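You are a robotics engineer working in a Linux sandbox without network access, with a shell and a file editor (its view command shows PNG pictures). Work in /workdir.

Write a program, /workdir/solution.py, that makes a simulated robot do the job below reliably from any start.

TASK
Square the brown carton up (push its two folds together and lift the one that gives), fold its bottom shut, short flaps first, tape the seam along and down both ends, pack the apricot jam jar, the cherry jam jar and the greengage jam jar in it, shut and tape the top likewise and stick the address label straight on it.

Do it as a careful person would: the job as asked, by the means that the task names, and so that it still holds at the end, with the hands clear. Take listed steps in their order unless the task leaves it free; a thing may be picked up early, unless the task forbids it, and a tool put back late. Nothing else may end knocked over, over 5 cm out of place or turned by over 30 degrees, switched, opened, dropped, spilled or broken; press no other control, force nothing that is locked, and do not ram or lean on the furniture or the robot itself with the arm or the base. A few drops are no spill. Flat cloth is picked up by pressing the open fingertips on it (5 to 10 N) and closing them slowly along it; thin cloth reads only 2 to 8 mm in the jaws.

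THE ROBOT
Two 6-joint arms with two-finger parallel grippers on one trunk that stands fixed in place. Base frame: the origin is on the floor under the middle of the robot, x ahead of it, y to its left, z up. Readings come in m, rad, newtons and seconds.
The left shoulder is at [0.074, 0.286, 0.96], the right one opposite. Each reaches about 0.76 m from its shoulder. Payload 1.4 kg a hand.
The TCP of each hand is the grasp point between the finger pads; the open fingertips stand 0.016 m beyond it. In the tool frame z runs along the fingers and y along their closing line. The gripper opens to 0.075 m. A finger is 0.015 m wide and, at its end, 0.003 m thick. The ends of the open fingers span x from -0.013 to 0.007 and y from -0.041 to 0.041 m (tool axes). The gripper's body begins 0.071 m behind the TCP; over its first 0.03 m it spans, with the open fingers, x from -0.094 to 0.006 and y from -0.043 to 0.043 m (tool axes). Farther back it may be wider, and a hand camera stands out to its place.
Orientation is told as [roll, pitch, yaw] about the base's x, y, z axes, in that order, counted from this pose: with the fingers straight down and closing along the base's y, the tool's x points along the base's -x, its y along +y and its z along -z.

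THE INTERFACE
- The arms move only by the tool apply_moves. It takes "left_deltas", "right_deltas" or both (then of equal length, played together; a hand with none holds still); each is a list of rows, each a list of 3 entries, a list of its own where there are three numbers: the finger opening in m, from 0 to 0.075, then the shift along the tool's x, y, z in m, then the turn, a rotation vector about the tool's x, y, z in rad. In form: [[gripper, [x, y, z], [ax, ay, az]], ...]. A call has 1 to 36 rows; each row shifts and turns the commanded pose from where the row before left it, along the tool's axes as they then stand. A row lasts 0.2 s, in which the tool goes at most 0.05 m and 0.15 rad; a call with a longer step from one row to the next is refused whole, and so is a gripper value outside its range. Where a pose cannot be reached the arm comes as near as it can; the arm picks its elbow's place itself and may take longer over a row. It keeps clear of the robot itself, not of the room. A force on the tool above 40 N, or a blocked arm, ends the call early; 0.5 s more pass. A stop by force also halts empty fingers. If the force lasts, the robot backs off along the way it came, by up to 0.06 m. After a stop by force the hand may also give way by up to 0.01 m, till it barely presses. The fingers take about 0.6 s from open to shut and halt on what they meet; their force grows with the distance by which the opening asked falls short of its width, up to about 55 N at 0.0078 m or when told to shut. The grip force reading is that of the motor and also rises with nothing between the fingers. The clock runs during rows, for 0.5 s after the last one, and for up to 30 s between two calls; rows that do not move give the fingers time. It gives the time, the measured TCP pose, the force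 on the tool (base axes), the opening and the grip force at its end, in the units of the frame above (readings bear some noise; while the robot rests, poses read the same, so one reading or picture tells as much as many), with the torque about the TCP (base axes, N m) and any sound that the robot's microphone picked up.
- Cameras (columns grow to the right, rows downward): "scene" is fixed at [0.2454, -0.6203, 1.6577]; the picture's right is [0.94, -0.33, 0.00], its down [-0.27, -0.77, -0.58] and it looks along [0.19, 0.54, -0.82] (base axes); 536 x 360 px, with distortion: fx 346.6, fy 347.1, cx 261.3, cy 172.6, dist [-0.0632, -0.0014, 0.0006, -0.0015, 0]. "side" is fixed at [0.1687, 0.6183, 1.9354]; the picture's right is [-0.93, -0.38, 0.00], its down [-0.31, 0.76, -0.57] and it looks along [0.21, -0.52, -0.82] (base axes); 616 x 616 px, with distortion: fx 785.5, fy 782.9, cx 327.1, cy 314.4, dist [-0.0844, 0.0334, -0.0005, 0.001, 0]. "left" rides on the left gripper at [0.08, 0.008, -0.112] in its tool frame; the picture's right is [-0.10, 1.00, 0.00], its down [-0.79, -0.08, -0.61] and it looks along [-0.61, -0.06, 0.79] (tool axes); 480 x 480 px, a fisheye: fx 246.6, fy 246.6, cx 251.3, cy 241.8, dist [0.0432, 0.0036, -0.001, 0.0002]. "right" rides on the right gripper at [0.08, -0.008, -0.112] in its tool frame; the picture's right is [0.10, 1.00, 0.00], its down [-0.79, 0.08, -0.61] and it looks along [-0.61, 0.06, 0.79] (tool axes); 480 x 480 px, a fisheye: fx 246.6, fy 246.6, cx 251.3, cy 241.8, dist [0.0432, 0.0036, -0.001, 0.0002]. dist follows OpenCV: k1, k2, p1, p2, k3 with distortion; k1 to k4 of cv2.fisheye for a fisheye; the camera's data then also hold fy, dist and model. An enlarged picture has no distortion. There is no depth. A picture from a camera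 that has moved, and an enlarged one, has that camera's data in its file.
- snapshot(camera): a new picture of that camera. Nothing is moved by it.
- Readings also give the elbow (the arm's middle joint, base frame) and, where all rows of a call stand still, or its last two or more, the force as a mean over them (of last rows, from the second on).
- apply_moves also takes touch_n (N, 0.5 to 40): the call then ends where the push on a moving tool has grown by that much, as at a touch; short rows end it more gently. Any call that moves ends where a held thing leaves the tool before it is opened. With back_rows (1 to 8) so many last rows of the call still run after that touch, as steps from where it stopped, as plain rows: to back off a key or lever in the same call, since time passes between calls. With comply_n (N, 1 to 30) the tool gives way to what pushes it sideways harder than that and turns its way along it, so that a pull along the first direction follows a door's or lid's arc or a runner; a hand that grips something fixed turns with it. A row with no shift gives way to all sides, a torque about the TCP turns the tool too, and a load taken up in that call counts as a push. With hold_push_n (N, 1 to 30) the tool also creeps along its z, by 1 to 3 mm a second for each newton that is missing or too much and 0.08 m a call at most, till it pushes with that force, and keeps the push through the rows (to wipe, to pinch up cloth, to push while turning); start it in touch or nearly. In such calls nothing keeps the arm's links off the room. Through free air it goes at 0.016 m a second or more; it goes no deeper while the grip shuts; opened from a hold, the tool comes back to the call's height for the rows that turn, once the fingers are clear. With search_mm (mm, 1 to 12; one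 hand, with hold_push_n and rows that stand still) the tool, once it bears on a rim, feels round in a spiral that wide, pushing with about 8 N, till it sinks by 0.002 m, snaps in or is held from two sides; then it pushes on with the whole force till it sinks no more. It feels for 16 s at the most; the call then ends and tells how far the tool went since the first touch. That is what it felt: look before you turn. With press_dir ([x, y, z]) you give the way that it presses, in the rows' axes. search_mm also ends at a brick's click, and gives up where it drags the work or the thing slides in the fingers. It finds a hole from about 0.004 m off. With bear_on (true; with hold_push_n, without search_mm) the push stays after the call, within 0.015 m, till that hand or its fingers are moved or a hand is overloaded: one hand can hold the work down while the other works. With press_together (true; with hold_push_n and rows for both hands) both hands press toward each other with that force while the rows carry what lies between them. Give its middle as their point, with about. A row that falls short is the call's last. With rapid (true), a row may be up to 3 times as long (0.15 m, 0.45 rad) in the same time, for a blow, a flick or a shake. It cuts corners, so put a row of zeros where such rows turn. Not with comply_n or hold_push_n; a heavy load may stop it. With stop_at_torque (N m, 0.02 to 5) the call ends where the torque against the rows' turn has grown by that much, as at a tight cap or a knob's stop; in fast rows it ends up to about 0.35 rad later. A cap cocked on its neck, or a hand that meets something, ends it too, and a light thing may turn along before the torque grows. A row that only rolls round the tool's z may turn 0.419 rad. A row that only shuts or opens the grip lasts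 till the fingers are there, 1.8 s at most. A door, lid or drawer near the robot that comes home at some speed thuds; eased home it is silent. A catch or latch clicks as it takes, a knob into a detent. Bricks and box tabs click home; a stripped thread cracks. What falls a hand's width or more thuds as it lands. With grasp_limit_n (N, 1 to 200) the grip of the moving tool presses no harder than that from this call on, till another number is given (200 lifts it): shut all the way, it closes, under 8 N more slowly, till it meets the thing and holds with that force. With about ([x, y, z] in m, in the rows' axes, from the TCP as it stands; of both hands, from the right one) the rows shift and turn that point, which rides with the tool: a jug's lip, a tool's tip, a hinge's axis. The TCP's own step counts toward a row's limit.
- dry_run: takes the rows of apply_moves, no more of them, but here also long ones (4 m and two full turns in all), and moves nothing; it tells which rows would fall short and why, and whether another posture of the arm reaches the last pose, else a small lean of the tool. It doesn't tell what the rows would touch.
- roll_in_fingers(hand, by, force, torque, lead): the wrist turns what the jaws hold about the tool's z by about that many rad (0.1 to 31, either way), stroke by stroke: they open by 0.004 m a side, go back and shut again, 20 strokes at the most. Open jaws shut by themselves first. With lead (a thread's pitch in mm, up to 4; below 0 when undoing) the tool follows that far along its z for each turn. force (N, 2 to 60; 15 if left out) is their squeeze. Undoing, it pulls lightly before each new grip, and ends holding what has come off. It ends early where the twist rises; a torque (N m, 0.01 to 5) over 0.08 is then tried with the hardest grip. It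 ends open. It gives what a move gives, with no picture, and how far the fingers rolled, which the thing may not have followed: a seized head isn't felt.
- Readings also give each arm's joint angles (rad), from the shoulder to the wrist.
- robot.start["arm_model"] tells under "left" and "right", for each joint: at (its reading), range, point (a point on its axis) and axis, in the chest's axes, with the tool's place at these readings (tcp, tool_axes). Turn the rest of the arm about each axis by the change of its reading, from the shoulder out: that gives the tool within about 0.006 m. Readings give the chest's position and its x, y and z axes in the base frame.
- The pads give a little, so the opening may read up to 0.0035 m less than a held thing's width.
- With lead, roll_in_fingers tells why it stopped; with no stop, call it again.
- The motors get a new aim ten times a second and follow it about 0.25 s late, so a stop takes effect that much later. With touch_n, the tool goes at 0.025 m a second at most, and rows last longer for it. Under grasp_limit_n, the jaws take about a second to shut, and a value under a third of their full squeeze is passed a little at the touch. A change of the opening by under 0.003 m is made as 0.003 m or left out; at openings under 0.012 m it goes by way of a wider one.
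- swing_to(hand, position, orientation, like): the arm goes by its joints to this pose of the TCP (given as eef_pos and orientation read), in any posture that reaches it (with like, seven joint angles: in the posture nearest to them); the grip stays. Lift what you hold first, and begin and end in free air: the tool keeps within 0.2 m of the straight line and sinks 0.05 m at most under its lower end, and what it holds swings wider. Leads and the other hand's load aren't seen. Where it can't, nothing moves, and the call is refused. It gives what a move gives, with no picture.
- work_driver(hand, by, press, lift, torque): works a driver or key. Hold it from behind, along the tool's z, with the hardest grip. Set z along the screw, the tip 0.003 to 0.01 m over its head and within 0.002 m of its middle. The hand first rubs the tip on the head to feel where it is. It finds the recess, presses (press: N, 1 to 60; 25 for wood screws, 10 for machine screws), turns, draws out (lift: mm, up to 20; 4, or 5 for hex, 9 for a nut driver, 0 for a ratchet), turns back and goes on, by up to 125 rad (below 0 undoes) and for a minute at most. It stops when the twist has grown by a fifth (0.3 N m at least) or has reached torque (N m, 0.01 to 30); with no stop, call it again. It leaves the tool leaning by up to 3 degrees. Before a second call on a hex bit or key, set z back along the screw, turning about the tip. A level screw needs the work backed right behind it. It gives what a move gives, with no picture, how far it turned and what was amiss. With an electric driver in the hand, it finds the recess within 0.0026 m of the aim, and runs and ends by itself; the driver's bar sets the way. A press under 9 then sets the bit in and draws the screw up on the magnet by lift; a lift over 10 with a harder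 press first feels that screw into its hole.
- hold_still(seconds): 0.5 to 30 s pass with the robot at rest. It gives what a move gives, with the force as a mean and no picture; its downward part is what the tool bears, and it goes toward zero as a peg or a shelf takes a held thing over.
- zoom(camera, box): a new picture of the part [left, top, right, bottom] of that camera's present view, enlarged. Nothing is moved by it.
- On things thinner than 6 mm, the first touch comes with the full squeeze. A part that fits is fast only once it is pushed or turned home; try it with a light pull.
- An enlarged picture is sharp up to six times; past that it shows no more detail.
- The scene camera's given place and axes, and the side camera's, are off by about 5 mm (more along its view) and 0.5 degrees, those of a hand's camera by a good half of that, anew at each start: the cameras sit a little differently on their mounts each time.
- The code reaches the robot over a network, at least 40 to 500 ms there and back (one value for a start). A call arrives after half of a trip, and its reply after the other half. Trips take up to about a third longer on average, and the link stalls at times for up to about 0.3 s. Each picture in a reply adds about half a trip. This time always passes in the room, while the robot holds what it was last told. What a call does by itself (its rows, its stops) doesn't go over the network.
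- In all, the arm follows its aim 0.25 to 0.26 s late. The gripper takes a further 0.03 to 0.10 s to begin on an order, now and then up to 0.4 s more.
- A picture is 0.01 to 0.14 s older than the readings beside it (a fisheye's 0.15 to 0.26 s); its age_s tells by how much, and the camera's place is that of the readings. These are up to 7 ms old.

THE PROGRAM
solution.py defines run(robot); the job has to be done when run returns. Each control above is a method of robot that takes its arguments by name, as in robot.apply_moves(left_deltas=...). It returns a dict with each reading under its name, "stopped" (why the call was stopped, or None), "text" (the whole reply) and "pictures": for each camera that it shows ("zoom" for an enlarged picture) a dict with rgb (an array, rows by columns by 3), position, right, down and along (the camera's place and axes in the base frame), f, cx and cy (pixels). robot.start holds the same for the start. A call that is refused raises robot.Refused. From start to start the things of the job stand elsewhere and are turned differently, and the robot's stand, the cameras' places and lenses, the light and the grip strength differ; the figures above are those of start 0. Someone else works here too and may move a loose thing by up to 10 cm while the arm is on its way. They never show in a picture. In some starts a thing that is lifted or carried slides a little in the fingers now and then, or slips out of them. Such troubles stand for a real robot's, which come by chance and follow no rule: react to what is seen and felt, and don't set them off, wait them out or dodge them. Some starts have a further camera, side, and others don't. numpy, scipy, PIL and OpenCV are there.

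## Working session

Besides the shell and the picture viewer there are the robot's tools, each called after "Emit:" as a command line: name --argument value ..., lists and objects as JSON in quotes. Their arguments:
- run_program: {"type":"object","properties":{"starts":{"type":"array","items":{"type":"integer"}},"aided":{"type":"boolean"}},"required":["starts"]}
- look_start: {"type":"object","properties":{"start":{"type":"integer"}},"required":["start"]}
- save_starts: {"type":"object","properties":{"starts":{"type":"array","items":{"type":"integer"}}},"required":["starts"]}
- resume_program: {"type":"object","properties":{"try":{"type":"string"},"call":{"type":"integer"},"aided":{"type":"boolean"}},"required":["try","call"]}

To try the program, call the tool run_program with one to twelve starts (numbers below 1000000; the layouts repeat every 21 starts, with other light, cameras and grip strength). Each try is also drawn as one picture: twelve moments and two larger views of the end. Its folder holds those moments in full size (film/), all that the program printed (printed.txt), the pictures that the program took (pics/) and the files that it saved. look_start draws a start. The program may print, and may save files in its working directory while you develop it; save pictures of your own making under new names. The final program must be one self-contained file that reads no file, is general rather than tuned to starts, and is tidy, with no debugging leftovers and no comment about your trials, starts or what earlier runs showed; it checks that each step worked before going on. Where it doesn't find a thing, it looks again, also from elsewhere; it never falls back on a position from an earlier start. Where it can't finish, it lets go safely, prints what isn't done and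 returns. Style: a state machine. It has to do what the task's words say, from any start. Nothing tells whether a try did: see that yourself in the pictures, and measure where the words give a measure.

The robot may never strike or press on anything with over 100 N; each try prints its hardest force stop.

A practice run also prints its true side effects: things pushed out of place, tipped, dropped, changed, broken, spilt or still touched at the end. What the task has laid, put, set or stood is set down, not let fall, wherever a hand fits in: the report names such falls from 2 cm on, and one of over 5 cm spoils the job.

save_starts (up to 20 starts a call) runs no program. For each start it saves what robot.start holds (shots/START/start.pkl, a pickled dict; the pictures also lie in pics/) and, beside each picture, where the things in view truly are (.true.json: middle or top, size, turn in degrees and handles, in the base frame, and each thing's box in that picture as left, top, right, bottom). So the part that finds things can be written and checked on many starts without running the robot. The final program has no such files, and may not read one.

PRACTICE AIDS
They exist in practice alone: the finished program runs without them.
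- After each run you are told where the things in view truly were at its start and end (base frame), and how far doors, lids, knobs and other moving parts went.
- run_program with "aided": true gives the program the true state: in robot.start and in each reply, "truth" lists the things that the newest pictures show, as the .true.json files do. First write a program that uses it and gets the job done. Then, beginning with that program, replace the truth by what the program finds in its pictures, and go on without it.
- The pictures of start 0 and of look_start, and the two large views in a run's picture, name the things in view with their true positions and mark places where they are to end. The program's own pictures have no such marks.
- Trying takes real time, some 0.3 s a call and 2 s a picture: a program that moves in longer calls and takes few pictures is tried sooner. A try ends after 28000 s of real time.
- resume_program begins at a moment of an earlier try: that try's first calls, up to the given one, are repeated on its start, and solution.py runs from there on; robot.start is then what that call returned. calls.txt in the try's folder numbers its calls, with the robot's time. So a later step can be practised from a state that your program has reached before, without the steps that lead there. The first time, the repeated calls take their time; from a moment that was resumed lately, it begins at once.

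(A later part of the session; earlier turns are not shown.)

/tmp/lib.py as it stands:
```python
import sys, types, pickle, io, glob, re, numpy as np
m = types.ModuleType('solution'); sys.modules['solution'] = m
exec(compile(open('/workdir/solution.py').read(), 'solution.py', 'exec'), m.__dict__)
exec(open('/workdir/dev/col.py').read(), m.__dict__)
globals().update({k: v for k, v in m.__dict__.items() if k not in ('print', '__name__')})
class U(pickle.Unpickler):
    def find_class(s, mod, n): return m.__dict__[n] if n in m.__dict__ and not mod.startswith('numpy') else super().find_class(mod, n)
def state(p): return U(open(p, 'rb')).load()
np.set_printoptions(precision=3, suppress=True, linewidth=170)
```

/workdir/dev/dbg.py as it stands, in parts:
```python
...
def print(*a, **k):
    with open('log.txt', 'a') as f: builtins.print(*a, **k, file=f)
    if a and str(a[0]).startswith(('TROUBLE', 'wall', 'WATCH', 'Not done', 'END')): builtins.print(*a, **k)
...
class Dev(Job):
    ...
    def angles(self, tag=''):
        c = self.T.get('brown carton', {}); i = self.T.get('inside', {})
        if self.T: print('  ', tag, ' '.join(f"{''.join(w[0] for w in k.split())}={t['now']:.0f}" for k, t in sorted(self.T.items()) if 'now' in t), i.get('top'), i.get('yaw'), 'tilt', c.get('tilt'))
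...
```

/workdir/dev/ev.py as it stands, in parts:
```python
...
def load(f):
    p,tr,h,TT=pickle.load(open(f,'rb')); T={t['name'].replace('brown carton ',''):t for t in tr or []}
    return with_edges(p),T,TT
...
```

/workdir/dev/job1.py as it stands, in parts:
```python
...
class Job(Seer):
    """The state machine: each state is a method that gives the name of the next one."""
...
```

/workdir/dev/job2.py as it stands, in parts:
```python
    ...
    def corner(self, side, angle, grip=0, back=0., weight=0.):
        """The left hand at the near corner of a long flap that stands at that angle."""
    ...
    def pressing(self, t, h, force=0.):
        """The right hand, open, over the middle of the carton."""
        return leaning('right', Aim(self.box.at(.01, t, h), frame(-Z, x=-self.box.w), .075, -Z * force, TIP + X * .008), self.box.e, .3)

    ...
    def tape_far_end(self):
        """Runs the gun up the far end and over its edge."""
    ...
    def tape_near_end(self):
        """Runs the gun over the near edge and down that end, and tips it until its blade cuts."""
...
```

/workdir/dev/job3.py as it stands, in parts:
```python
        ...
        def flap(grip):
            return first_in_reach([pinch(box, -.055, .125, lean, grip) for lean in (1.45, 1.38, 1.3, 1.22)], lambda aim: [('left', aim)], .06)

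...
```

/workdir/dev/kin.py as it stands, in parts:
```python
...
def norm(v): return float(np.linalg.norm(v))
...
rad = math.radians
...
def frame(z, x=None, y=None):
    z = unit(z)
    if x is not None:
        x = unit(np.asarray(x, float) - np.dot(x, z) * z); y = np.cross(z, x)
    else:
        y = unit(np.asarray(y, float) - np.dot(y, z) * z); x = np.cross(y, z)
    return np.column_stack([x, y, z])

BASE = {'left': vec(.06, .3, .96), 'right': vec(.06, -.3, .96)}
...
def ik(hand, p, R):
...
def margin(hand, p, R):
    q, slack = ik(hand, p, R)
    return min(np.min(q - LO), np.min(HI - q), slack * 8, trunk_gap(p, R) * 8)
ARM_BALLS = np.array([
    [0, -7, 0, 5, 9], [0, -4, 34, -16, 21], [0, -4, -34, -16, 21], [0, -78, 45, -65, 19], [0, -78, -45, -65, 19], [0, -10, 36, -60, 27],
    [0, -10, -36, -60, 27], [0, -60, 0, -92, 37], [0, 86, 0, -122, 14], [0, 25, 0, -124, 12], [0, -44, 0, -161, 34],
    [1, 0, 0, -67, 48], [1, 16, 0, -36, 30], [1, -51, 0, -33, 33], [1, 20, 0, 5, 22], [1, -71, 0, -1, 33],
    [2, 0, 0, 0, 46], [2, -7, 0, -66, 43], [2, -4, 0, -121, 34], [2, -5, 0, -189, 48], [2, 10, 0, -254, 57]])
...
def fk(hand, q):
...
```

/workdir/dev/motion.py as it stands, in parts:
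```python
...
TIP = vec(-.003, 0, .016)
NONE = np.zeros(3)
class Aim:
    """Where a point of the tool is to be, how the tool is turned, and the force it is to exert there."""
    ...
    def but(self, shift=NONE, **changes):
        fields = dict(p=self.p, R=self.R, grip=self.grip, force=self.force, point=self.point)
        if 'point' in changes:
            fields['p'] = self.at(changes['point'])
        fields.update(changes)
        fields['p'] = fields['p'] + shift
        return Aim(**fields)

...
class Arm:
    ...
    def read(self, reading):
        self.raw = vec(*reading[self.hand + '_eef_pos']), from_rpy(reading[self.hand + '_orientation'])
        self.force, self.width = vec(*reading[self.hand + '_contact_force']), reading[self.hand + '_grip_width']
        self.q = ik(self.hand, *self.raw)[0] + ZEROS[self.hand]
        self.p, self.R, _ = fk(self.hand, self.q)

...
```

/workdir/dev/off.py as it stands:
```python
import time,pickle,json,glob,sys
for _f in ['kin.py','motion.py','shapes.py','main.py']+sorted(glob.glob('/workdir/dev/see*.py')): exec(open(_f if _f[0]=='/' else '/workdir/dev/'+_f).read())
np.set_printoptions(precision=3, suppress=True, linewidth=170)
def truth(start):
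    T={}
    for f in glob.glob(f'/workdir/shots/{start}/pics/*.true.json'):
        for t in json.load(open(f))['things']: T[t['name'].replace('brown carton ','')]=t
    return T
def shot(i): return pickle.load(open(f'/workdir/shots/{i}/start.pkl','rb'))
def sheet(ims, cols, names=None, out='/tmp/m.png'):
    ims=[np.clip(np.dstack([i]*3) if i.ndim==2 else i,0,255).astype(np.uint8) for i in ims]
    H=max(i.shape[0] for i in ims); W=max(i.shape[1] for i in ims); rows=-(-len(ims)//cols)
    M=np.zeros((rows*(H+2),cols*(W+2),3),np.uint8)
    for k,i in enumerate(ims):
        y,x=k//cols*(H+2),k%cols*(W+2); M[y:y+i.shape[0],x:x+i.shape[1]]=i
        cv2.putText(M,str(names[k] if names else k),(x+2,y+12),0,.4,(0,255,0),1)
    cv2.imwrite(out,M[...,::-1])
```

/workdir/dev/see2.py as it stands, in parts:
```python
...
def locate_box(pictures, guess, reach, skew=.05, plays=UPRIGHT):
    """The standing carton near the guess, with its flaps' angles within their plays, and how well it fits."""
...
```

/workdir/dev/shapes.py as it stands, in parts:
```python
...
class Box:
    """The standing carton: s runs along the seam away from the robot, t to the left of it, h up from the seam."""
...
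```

View /tmp/m.png

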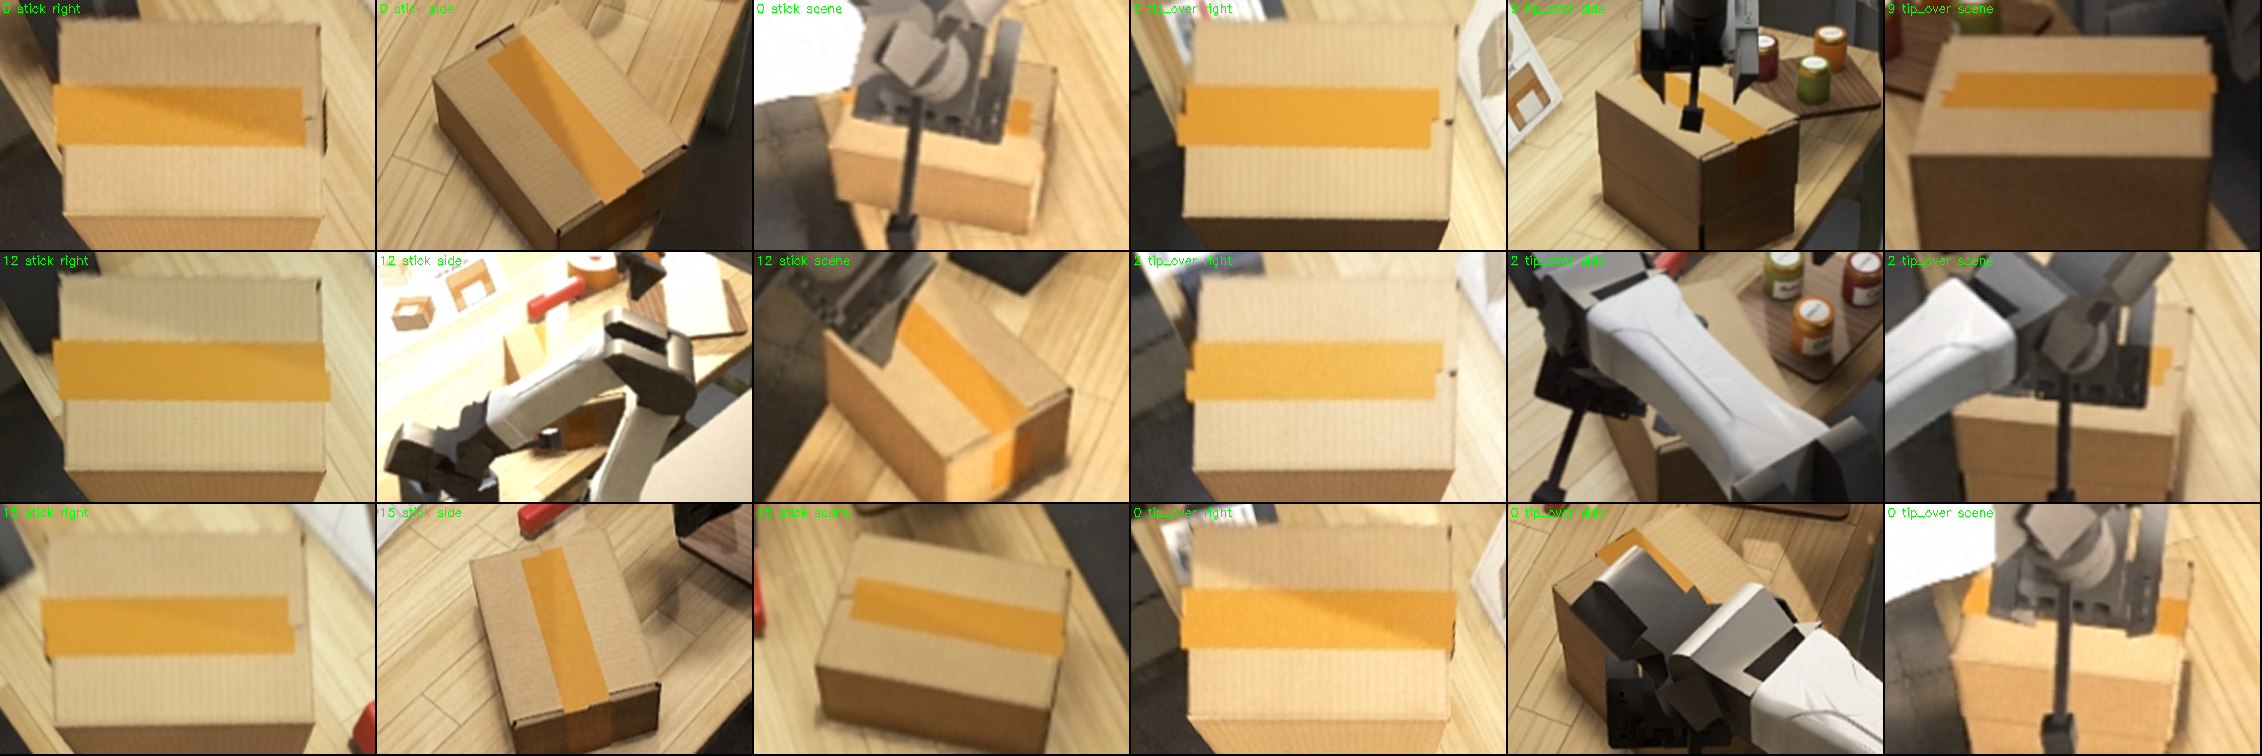

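```bash
cd /workdir; cat > /tmp/d.py <<'E'
import glob,re,numpy as np
for f in sorted(glob.glob('/workdir/runs/09[34]_start*/log.txt')):
    t = open(f).read(); seen=set()
    for mm in re.finditer(r'== tape_far_end.*?\n(.*?)== (tape_seam|back_off)', t, re.S):
        top = '== pack' in t[:mm.start()]
        if top in seen: continue
        seen.add(top)
        R = [(r[0].split(), np.array(r[1].split(), float), np.array(r[2].split(), float), np.array(r[3].split(), float), r[4]) for r in re.findall(r'roll (.*?) at \[(.*?)\] true \[(.*?)\] F \[(.*?)\](.*)', mm[1])]
        if len(R) < 5 or mm[2] != 'tape_seam': continue
        k = max(i for i, r in enumerate(R) if r[0][3] == '6'); w = R[k][2][0]
        print(f[14:25].ljust(11), 'T' if top else 'B', 'z6 %d t %d' % (R[k][2][2], R[k][2][1]), ' '.join('%d/%d:%d%s' % (r[2][0] - w + 12, r[2][2], r[3][0], ''.join(x[0].upper() for x in r[4].replace(',', '').split())) for r in R[k + 1:]))
E
python3 /tmp/d.py; echo; cat > /tmp/d2.py <<'E'
import glob,re,numpy as np
for f in sorted(glob.glob('/workdir/runs/09[34]_start*/log.txt')):
    t = open(f).read(); seen=set()
    for mm in re.finditer(r'== tape_near_end.*?\n(.*?)== (check_tape|back_off)', t, re.S):
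        top = '== pack' in t[:mm.start()]
        if top in seen: continue
        seen.add(top)
        R = [(r[0].split(), np.array(r[1].split(), float), np.array(r[2].split(), float), np.array(r[3].split(), float), r[4]) for r in re.findall(r'roll (.*?) at \[(.*?)\] true \[(.*?)\] F \[(.*?)\](.*)', mm[1])]
        if not R: continue
        ws = [r[2][0] for r in R if r[0][3] == '-6']; w = ws[-1] if ws else -119
        print(f[14:25].ljust(11), 'T' if top else 'B', ' '.join('%s%d/%d%s' % ('|' * (r[0][3] == '-5'), r[2][0] - w - 12, r[2][2], ''.join(x[0].upper() for x in r[4].replace(',', '').split())) for r in R))
E
python3 /tmp/d2.py
```

```text
093_start1/ B z6 -32 t -7 13/-14:5 11/-11:3 11/-9:2 11/-3:3 0/11:1 -24/14:-1 -24/12:1R
093_start13 B z6 -26 t -11 12/-11:6 10/-8:2 12/-6:3 7/6:1 -2/11:1 11/-28:4
093_start14 B z6 -28 t 0 13/-12:5 11/-11:3 13/-7:3 8/5:2 -9/12:0 -24/11:1R
093_start17 B z6 -29 t 17 12/-14:4R 10/-6:3 -19/11:1 -10/11:-1R
093_start19 B z6 -33 t 0 11/-17:5 14/-18:3 12/-11:3 14/-7:2 8/4:2 -12/12:0 -19/11:1R
093_start3/ B z6 -29 t 3 13/-12:6 12/-11:3 12/-7:2 9/2:2 -4/12:0 -20/12:0R
093_start5/ B z6 -44 t -2 13/-25:6R 12/-26:3 11/-16:3 12/-14:4 11/-9:4 11/-2:2R -3/9:2 9/-30:3
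093_start8/ B z6 -40 t -5 11/-23:4 11/-23:3 12/-17:4 13/-12:3 12/-6:2 3/8:0 -1/16:1 10/-50:2
094_start0/ B z6 -30 t -8 12/-13:6 12/-12:3 12/-7:4 11/1:2 -1/12:1 -19/15:-1 -32/13:2 -32/13:1R
094_start0/ T z6 -28 t -6 13/-15:6R 13/-12:3 12/-8:4 10/1:2 -3/11:1 -23/12:0 -37/11:2 -34/12:0SR
094_start12 B z6 -37 t -4 13/-19:5 13/-19:3 12/-13:2 10/-6:2 12/-2:2 4/9:1 -16/15:-1 -34/13:3R -30/12:2R
094_start12 T z6 -30 t -6 12/-17:5 11/-14:4 11/-9:3 12/-2:2 5/8:1 -14/12:0 -33/12:2 -28/12:0SR
094_start15 B z6 -29 t -12 14/-9:5R 14/-6:4 12/0:2 4/10:1 -23/14:-1 -35/13:2R -32/11:1
094_start15 T z6 -33 t -7 13/-20:5 13/-17:3 13/-14:3 13/-9:3 11/1:2 4/8:1 -14/13:-1 -29/12:1 -22/12:-1SR
094_start16 B z6 -28 t -5 12/-11:5 12/-9:3 14/-6:3 10/4:1 -18/12:-1 -32/12:2 -30/11:1R
094_start2/ B z6 -28 t -6 13/-14:6 11/-12:3 12/-9:3 12/-5:4 10/4:2 8/14:2 -13/17:0 -28/13:2 -27/12:0SR
094_start2/ T z6 -31 t -1 10/-16:6 12/-14:3 12/-3:3 -2/8:1 -13/12:0 -36/12:2 -35/12:0
094_start4/ T z6 -34 t 11 12/-23:6 11/-19:2 12/-2:1 11/-4:5 -6/8:0 -4/9:3 -3/8:2
094_start5/ B z6 -34 t -6 11/-16:5 11/-15:4 12/-11:4 10/-6:3 7/6:2 -22/12:0 -38/12:3 -35/12:1SR
094_start7/ B z6 -43 t -1 12/-28:6R 11/-24:2 11/-20:3 13/-17:1 6/7:0 -9/11:-1 -30/11:3 -30/11:2SR
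094_start7/ T z6 -36 t 2 12/-22:5 11/-19:3 10/-16:4 11/-10:4 11/-4:3 4/6:2 -19/10:0 -37/11:2 -34/11:0SR
094_start8/ B z6 -40 t -4 12/-26:5 12/-25:4 12/-20:4 12/-15:3 13/-8:4 11/1:3 -8/12:0 -29/12:2 -27/11:0SR
094_start8/ T z6 -37 t -8 13/-22:5 12/-21:3 11/-15:3 13/-11:2 13/-5:3 5/7:1 -12/13:1 -32/13:2 -23/12:-1SR
094_start9/ B z6 -32 t -2 12/-19:7 11/-15:3 11/-12:4 9/-6:3 9/3:1 -13/13:0 -36/13:3 -35/12:1SR

094_start0/ B 7/13R -14/-12 -13/-32 |-11/-30R -11/-39 -12/-55R -9/-51 -15/-52S
094_start0/ T 8/12R -15/-8 -14/-35 |-13/-33R -14/-42R -12/-57SR -13/-52 -18/-51S
094_start12 B 8/13 -1/9 -15/-15 -13/-41 |-11/-32SR -12/-45R -12/-56 -13/-53S
094_start12 T 10/12R -11/-1 -15/-15 -12/-37 |-13/-32SR -12/-43R -12/-56SR -13/-51 -16/-49S
094_start15 B -1/10R -20/-5 -13/-27 |-13/-29R -14/-41 -12/-55R -12/-54 -17/-52S
094_start15 T 6/11R -12/-6 -13/-32 |-13/-32R -13/-42R -12/-56SR -12/-58RS
094_start16 B 11/12 5/12 -10/0 -18/-27 -12/-51SR |-12/-37R -10/-50R -12/-63 -15/-72 -21/-57S
094_start2/ B -8/6R -18/-9 -12/-34 |-13/-31R -13/-41R -12/-54 -11/-51 -18/-51S
094_start4/ B 5/11R 3/11 -17/-16 -14/-47 |-13/-41R -13/-49 -12/-61 -15/-60S
094_start5/ B -12/-6 -11/-33 |-12/-33 -11/-42R -12/-56 -11/-55 -14/-53S
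094_start7/ B 2/12 -18/-10 -14/-39 |-13/-37SR -15/-48R -12/-59 -19/-70S
094_start7/ T 9/12 12/13 3/11 -5/9 -11/1 -17/3 -23/4
094_start8/ B 14/11 1/11 -14/-12 -14/-36 |-13/-36SR -13/-40R -12/-55 -14/-57S
094_start8/ T -1/12 -3/12 -3/13 -5/12R -2/12 -2/12 -1/12
094_start9/ B -1/10R -18/-12 -11/-37 |-12/-33R -11/-40 -12/-55R -11/-51 -15/-50S
```

```bash
cd /workdir; sed -n 385,389p runs/094_start2/calls.txt; sed -n 221,226p runs/094_start9/calls.txt; sed -n 179,181p runs/094_start10/calls.txt; grep -h "out of reach" runs/0[6789]*/log.txt runs/0[2-9]*/printed.txt 2>/dev/null | sed -E 's/[0-9.]+/N/g' | cut -c1-230 | sort | uniq -c | sort -rn | head -12
cat > /tmp/e.py <<'E'
exec(open('/tmp/lib.py').read())
def at(box, side, angle, lean, back=0, s=.077):
    hinge, up, _ = box.flap(side, angle)
    R = frame(box.e * math.sin(lean) - up * math.cos(lean), x=-up)
    return Aim(hinge - box.e * s + up * .044 - R[:, 2] * back, R, 0, NONE, TIP)
for seam in .1, .174:
  for c, yaw in ((.44,-.01),-32),((.47,-.01),-32),((.44,.03),-30),((.44,.06),-33),((.44,.06),-24),((.47,.06),-24),((.45,0),-18):
    b = Box(c, rad(yaw), seam)
    for side in LEFT, RIGHT:
        print(seam, c, yaw, 'LR'[side == RIGHT], *[f'L{L}:' + ','.join('%.0f' % (100*margin('left', a.tcp, a.R)) for a in [at(b, side, 0, L, .055)] + [at(b, side, A, L) for A in (50, 58, 66, 73)] + [at(b, side, 56, L, .05), at(b, side, 44, L, .05)]) for L in (1.3, 1.2, 1.15, 1.05)])
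E
OMP_NUM_THREADS=1 timeout 100 python3 /tmp/e.py
```

```text
385 671.1 s apply_moves
386 672.2 s apply_moves
387 673.2 s apply_moves
388 674.9 s apply_moves
389 676.2 s apply_moves
221 379.9 s apply_moves
222 383.1 s apply_moves
223 384.0 s apply_moves
224 384.8 s apply_moves
225 385.6 s apply_moves
226 387.2 s apply_moves
179 338.2 s apply_moves
180 340.7 s apply_moves
181 343.2 s apply_moves
     30 !! [N] None ['right hand out of reach, approached as far as the arm can: row N (row N: the arm would meet the other arm; short by N m and N rad)']
     19 !! [N] None ["left hand out of reach, approached as far as the arm can: row N (row N: the arm would meet the robot's body; short by N m and N rad)"]
     15 !! [N] None ['left hand out of reach, approached as far as the arm can: row N (row N: the arm would meet the other arm; short by N m and N rad)']
     12 [N] None ["left hand out of reach, approached as far as the arm can: row N (row N: the arm would meet the robot's body; short by N m and N rad)"]
     12 !! [N] None ["right hand out of reach, approached as far as the arm can: row N (row N: the arm would meet the robot's body; short by N m and N rad)"]
     10 [N] None ['right hand out of reach, approached as far as the arm can: row N (row N: the arm would meet the other arm; short by N m and N rad)']
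      8 !! [N] None ['left hand out of reach, approached as far as the arm can: row N (row N: joint N at its end (N is at the shoulder); short by N m and N rad)']
      6 [N] None ['left hand out of reach, approached as far as the arm can: row N (row N: the arm would meet the other arm; short by N m and N rad)']
      4 [N] None ["right hand out of reach, approached as far as the arm can: row N (row N: the arm would meet the robot's body; short by N m and N rad)"]
      2 [N] None ['left hand out of reach, approached as far as the arm can: row N (row N: the arm would meet the other arm; short by N m and N rad)', 'right hand out of reach, approached as far as the arm can: row N (row N: the arm would
      2 !! [N] None ['right hand out of reach, approached as far as the arm can: row N (row N: the arm is stretched; short by N m and N rad)']
      2 !! [N] None ['left hand out of reach, approached as far as the arm can: row N (row N: the arm would meet the other arm; short by N m and N rad)', 'right hand out of reach, approached as far as the arm can: row N (row N: the arm wo
0.1 (0.44, -0.01) -32 L L1.3:10,6,-5,-16,-26,-10,10 L1.2:20,29,16,2,-11,20,23 L1.15:26,41,27,12,-3,31,28 L1.05:38,51,49,33,15,31,37
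0.1 (0.44, -0.01) -32 R L1.3:-17,-2,-16,-29,-40,-30,-10 L1.2:-5,16,0,-16,-29,-5,-5 L1.15:3,22,9,-8,-23,-0,0 L1.05:19,26,26,7,-10,11,13
0.1 (0.47, -0.01) -32 L L1.3:20,11,1,-10,-20,-6,13 L1.2:30,31,19,6,-6,20,30 L1.15:35,42,29,15,1,34,34 L1.05:47,58,50,33,17,46,45
0.1 (0.47, -0.01) -32 R L1.3:7,6,-6,-18,-28,-17,6 L1.2:10,23,9,-5,-18,5,18 L1.15:14,32,18,2,-12,16,22 L1.05:27,50,35,17,1,32,32
0.1 (0.44, 0.03) -30 L L1.3:3,-4,-16,-29,-40,-24,1 L1.2:14,20,6,-9,-23,11,12 L1.15:20,31,18,1,-15,19,17 L1.05:32,39,40,23,4,27,28
0.1 (0.44, 0.03) -30 R L1.3:-19,-11,-26,-40,-52,-44,-13 L1.2:-5,10,-7,-25,-39,-13,-7 L1.15:3,20,2,-16,-32,-3,-2 L1.05:19,24,22,1,-17,8,11
0.1 (0.44, 0.06) -33 L L1.3:5,-17,-31,-46,-57,-50,-15 L1.2:15,8,-9,-27,-41,-11,-0 L1.15:21,20,2,-17,-33,5,4 L1.05:33,27,25,4,-15,14,15
0.1 (0.44, 0.06) -33 R L1.3:-16,-15,-30,-44,-55,-46,-13 L1.2:-5,10,-7,-24,-39,-7,-3 L1.15:3,21,5,-14,-30,1,2 L1.05:19,27,28,8,-12,12,14
0.1 (0.44, 0.06) -24 L L1.3:-4,-6,-18,-31,-42,-22,1 L1.2:7,22,7,-9,-24,13,10 L1.15:13,27,20,3,-14,17,15 L1.05:26,36,38,28,8,16,22
0.1 (0.44, 0.06) -24 R L1.3:-20,-19,-35,-51,-64,-60,-18 L1.2:-5,3,-16,-36,-51,-26,-12 L1.15:3,14,-6,-27,-44,-9,-6 L1.05:19,19,14,-9,-29,1,6
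0.1 (0.47, 0.06) -24 L L1.3:5,-0,-12,-24,-34,-18,5 L1.2:16,24,10,-5,-18,15,16 L1.15:22,35,22,6,-10,24,21 L1.05:34,43,45,27,9,34,33
0.1 (0.47, 0.06) -24 R L1.3:-0,-8,-22,-36,-48,-38,-6 L1.2:4,12,-5,-21,-36,-10,7 L1.15:9,22,5,-14,-29,4,11 L1.05:24,33,23,3,-15,17,19
0.1 (0.45, 0) -18 L L1.3:10,27,17,7,-4,21,21 L1.2:20,50,37,25,15,15,17 L1.15:24,52,41,28,18,14,17 L1.05:35,49,41,34,25,14,19
0.1 (0.45, 0) -18 R L1.3:-18,4,-11,-26,-38,-21,-13 L1.2:-5,19,1,-17,-31,-10,-9 L1.15:3,22,7,-12,-28,-6,-4 L1.05:19,24,21,-1,-19,3,8
0.174 (0.44, -0.01) -32 L L1.3:28,36,36,23,10,21,23 L1.2:41,44,43,40,23,32,34 L1.15:47,49,47,47,31,38,41 L1.05:61,59,57,55,48,51,54
0.174 (0.44, -0.01) -32 R L1.3:38,31,28,15,0,11,17 L1.2:54,36,33,28,11,18,25 L1.15:61,40,36,34,16,22,30 L1.05:74,47,43,40,28,31,40
0.174 (0.47, -0.01) -32 L L1.3:36,44,39,26,13,27,29 L1.2:48,51,50,41,26,37,40 L1.15:55,56,54,48,32,43,46 L1.05:68,65,63,62,47,55,58
0.174 (0.47, -0.01) -32 R L1.3:44,40,35,20,7,20,25 L1.2:59,46,43,33,17,27,34 L1.15:65,50,47,39,23,32,38 L1.05:78,57,54,51,34,41,49
0.174 (0.44, 0.03) -30 L L1.3:24,25,25,18,2,11,14 L1.2:36,34,32,31,17,22,25 L1.15:43,38,36,35,24,27,31 L1.05:56,48,46,44,41,40,44
0.174 (0.44, 0.03) -30 R L1.3:34,22,19,11,-6,3,9 L1.2:47,28,25,22,6,11,18 L1.15:53,31,28,25,12,15,23 L1.05:66,39,35,32,25,25,34
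0.174 (0.44, 0.06) -33 L L1.3:25,16,14,10,-8,-0,5 L1.2:38,23,21,19,6,9,16 L1.15:44,27,25,22,14,14,21 L1.05:57,36,33,30,29,26,33
0.174 (0.44, 0.06) -33 R L1.3:24,17,15,11,-7,1,6 L1.2:36,24,22,20,8,11,17 L1.15:43,28,26,24,15,16,22 L1.05:56,38,34,32,30,28,34
0.174 (0.44, 0.06) -24 L L1.3:19,22,21,18,1,9,12 L1.2:32,30,29,28,18,21,24 L1.15:38,35,34,33,27,27,31 L1.05:51,46,44,42,41,41,45
0.174 (0.44, 0.06) -24 R L1.3:35,15,12,7,-12,-3,5 L1.2:47,21,17,14,0,4,13 L1.15:53,25,20,17,7,8,18 L1.05:66,32,27,23,20,18,28
0.174 (0.47, 0.06) -24 L L1.3:25,29,29,20,5,15,17 L1.2:38,38,36,36,20,26,29 L1.15:44,42,41,40,27,32,35 L1.05:58,52,50,48,44,45,48
0.174 (0.47, 0.06) -24 R L1.3:38,25,22,12,-4,6,12 L1.2:50,31,28,25,8,13,21 L1.15:56,34,31,28,13,17,26 L1.05:69,42,38,35,26,27,36
0.174 (0.45, 0) -18 L L1.3:29,50,51,40,26,42,41 L1.2:41,57,50,45,41,39,50 L1.15:48,54,47,41,36,36,49 L1.05:61,50,41,34,28,33,47
0.174 (0.45, 0) -18 R L1.3:38,37,33,17,2,17,26 L1.2:54,40,35,27,9,19,31 L1.15:62,42,37,32,13,21,33 L1.05:78,47,41,36,21,27,40
```

```bash
cd /workdir; cat > /tmp/e.py <<'E'
exec(open('/tmp/lib.py').read())
def gaps(left, right):
    link, centres = ARM_BALLS[:, 0], []
    for hand, (p, R) in ('left', left), ('right', right):
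        _, elbow, knuckle, wrist = fk(hand, ik(hand, p, R)[0])[2]
        side = np.cross(Z, wrist - BASE[hand])
        origins = np.array([p, wrist, knuckle])
        axes = np.array([R, frame(wrist - knuckle, y=side), frame(knuckle - elbow, y=side)])
        centres.append(origins[link] + np.einsum('nij,nj->ni', axes[link], ARM_BALLS[:, 1:4] / 1000))
    g = np.linalg.norm(centres[0][:, None] - centres[1], axis=2) - (ARM_BALLS[:, 4:] + ARM_BALLS[:, 4]) / 1000
    i, j = np.unravel_index(g.argmin(), g.shape)
    return '%d L%d R%d' % (g.min() * 1e3, i, j)
for s in (0, 2, 4, 5, 7, 8, 9, 10, 12, 15, 16):
    t = open(f'/workdir/runs/094_start{s}/log.txt').read(); seen = set()
    for mm in re.finditer(r'== fold_right call (\d+).*\n  see .*?\(([-\d.]+) ([-\d.]+)\) yaw ([-\d.]+).*\n(.*)', t):
        d = state(f'/workdir/runs/094_start{s}/state_{mm[1]}.pkl')
        if d['end'] in seen: continue
        seen.add(d['end'])
        j = m.Job.__new__(m.Job); j.box = d['box'].but(centre=(float(mm[2]), float(mm[3])), yaw=rad(float(mm[4])))
        a = j.corner(RIGHT, 0, .045); r = d['arms']['right']; p = j.pressing(.03, 0); j.box = j.box.but(centre=j.box.at(.05, 0)); p2 = j.pressing(.03, 0)
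        print(s, d['end'], 'EVENT' * ('meet' in mm[5]), gaps((a.tcp, a.R), r.sent), '|', gaps((a.tcp, a.R), r.raw), '|', gaps((a.tcp, a.R), (p.tcp, p.R)), '|', gaps((a.tcp, a.R), (p2.tcp, p2.R)), 'lean %.2f %.2f' % (math.acos(-p.R[2, 2]), math.acos(-p2.R[2, 2])))
E
OMP_NUM_THREADS=1 timeout 100 python3 /tmp/e.py
```

```text
0 bottom  20 L4 R19 | 39 L4 R19 | 36 L4 R19 | 47 L4 R20 lean 0.33 0.43
0 top  37 L15 R19 | 45 L15 R19 | 44 L15 R19 | 63 L4 R19 lean 0.30 0.33
2 bottom  21 L4 R19 | 43 L1 R5 | 45 L4 R19 | 60 L4 R19 lean 0.40 0.50
2 top EVENT 22 L15 R19 | 28 L15 R19 | 29 L15 R19 | 58 L15 R19 lean 0.33 0.43
4 bottom EVENT 12 L4 R19 | 34 L4 R19 | 32 L4 R19 | 47 L4 R19 lean 0.40 0.53
4 top EVENT 21 L4 R19 | 28 L15 R19 | 26 L15 R19 | 56 L15 R19 lean 0.33 0.43
5 bottom  43 L1 R5 | 43 L1 R5 | 48 L1 R5 | 80 L4 R19 lean 0.48 0.58
5 top  40 L1 R5 | 62 L15 R17 | 45 L1 R5 | 85 L1 R5 lean 0.40 0.48
7 bottom  9 L4 R19 | 28 L4 R19 | 23 L4 R19 | 41 L4 R19 lean 0.38 0.53
7 top  32 L15 R19 | 39 L15 R19 | 45 L15 R19 | 63 L4 R19 lean 0.30 0.35
8 bottom  40 L1 R5 | 41 L1 R5 | 48 L1 R5 | 80 L4 R19 lean 0.48 0.55
8 top  38 L4 R19 | 37 L1 R5 | 46 L1 R5 | 82 L4 R19 lean 0.38 0.45
9 bottom  17 L4 R19 | 40 L4 R19 | 39 L4 R19 | 56 L4 R19 lean 0.43 0.55
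10 bottom  11 L4 R19 | 34 L4 R19 | 30 L4 R19 | 39 L4 R20 lean 0.43 0.58
12 bottom  12 L4 R19 | 33 L4 R19 | 36 L4 R19 | 53 L4 R20 lean 0.35 0.48
12 top  25 L15 R19 | 35 L15 R19 | 39 L15 R19 | 62 L4 R19 lean 0.30 0.35
15 bottom  34 L4 R19 | 52 L1 R5 | 45 L4 R19 | 60 L4 R19 lean 0.45 0.55
15 top EVENT 40 L4 R19 | 51 L1 R5 | 50 L1 R5 | 78 L4 R19 lean 0.33 0.40
16 bottom EVENT 8 L4 R19 | 34 L4 R19 | 24 L4 R19 | 39 L4 R19 lean 0.38 0.53
16 top  16 L15 R19 | 17 L15 R19 | 41 L15 R19 | 57 L15 R19 lean 0.30 0.30
```

```bash
cd /workdir; grep -n "def locate_box" -A26 dev/see2.py | cut -c1-200; cat > /tmp/g.py <<'E'
exec(open('/workdir/dev/ev.py').read())
import re
for d in sorted(glob.glob('/workdir/runs/094_start*')):
    t = open(d + '/log.txt').read()
    for mm in list(re.finditer(r'== fold_left call (\d+).*\n  see .*?\(([-\d.]+) ([-\d.]+)\) yaw ([-\d.]+).*true (.*)', t))[:4]:
        n = int(mm[1]); fs = [f for f in sorted(glob.glob(d + '/q*_fold_left_*.pkl')) if n < int(f.split('/q')[1][:3]) <= n + 5]
        top = '== pack' in t[:mm.start()]
        ps = [load(f)[0] for f in fs]
        b = Box((float(mm[2]), float(mm[3])), rad(float(mm[4])), .1 if top else .174, 0, (63, 63, 0, 0))
        s, r = locate_box(ps, b, .025, plays=(51, 51, 21, 21)); s2, r2 = locate_box(ps[:2], b, .025, plays=(51, 51, 21, 21))
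        print(d[-7:], 'TB'[not top], '%.2f' % s, np.round(r.angles[:2]), 'noside %.2f' % s2, np.round(r2.angles[:2]), 'true', mm[5])
E
OMP_NUM_THREADS=1 timeout 300 python3 /tmp/g.py
```

```text
149:def locate_box(pictures, guess, reach, skew=.05, plays=UPRIGHT):
150-    """The standing carton near the guess, with its flaps' angles within their plays, and how well it fits."""
151-    pose, angles = guess.pose, list(guess.angles)
152-    pose, score = fitted(pictures, carton_shape(guess.seam, angles), pose, (reach, reach, min(reach * 8, .6), skew))
153-    if any(plays):
154-        for number in 2, 3, 0, 1:
155-            if plays[number]:
156-                angles[number] = flap_angle(pictures, pose, guess.seam, angles, number, plays[number])
157-        pose, score = fitted(pictures, carton_shape(guess.seam, angles), pose, (.008, .008, .08, .03))
158-    return score, Box(pose[:2], pose[2], guess.seam, pose[3], angles)
159-
160-
161-def locate_tipped(pictures, guess, reach):
162-    """The carton that stands on its far end, with its open top toward the robot, and how well it fits."""
163-    edges, panels = carton_shape(SEAM_ON_BOTTOM, UPRIGHT)
164-    turn, shift = np.array([[0, 0, -1.], [0, 1, 0], [-1, 0, 0]]), vec(.086, 0, LONG + .002)
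165-    shape = np.array(edges) @ turn + shift, [(corner @ turn + shift, a @ turn, b @ turn) for corner, a, b in panels]
166-    pose, score = fitted(pictures, shape, vec(*guess.centre[:2], guess.yaw, 0), (reach, reach, min(reach * 8, .6), 0))
167-    return score, Box(pose[:2], pose[2], 2 * LONG)
168-
169-
170-def locate_flat(pictures, guess, reach):
171-    """The flat carton near the guess, and how well it fits."""
172-    corners = [vec(-.124, -.18, 0), vec(.124, -.18, 0), vec(.124, .18, 0), vec(-.124, .18, 0)]
173-    edges = [(corners[k - 1] + Z * z, corners[k] + Z * z) for k in range(4) for z in (.001, .01)]
174-    edges += [(vec(x * .05, .03, .011), vec(x * .122, .03, .011)) for x in (-1, 1)] * 3
175-    panels = [(corners[0] + Z * .01, X * .248, Y * .36)]
_start0 B 0.25 [93. 71.] noside 0.21 [93. 90.] true 100 100 0 -1 1.0s
_start0 T 0.29 [98. 85.] noside 0.29 [98. 97.] true 98 99 0 -0 0.6s
start10 B 0.33 [95. 92.] noside 0.31 [96. 72.] true 97 105 -2 -2 0.5s
start12 B 0.34 [96. 72.] noside 0.35 [96. 72.] true 99 99 0 -1 1.4s
start12 T 0.33 [ 97. 100.] noside 0.39 [ 97. 100.] true 96 101 0 0 0.5s
start15 B 0.31 [97. 58.] noside 0.21 [97. 79.] true 100 99 1 -1 0.6s
start15 T 0.40 [99. 99.] noside 0.35 [99. 99.] true 100 100 0 0 0.5s
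start16 B 0.33 [ 94. 100.] noside 0.34 [94. 99.] true 96 103 -0 -1 0.6s
start16 T 0.30 [95. 94.] noside 0.31 [95. 93.] true 96 95 0 0 0.6s
start18 B 0.32 [92. 63.] noside 0.29 [92. 63.] true 34 22 1 -0 BAD 0.7s
start18 B 0.28 [ 93. 104.] noside 0.23 [ 93. 103.] true 50 18 -1 -1 BAD 0.5s
start18 B 0.26 [93. 84.] noside 0.25 [93. 84.] true 109 18 0 -1 BAD 0.5s
start18 B 0.29 [92. 19.] noside 0.24 [93. 84.] true 111 18 -0 -1 BAD 0.6s
_start2 B 0.26 [61. 65.] noside 0.20 [90. 84.] true 101 101 -0 -2 0.7s
_start2 T 0.30 [98. 97.] noside 0.31 [99. 97.] true 99 98 0 -0 0.6s
_start4 B 0.26 [89. 66.] noside 0.32 [90. 66.] true 101 101 -0 -2 0.9s
_start4 T 0.20 [107. 101.] noside 0.25 [98. 35.] true 100 106 0 -1 0.7s
_start5 B 0.26 [99. 97.] noside 0.25 [99. 96.] true 101 99 -0 -1 0.7s
_start5 T 0.39 [100.  99.] noside 0.42 [100.  99.] true 100 100 -0 -1 0.6s
_start7 B 0.28 [14. 66.] noside 0.27 [93. 15.] true 99 109 -0 -2 0.9s
_start7 T 0.39 [101.  97.] noside 0.39 [101.  97.] true 100 98 0 -0 0.7s
_start8 B 0.43 [99. 99.] noside 0.43 [99. 99.] true 99 100 -0 -1 0.5s
_start8 T 0.47 [103. 105.] noside 0.46 [103. 105.] true 104 105 0 0 0.6s
_start9 B 0.30 [93. 71.] noside 0.27 [93. 71.] true 102 102 1 -1 0.5s
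```

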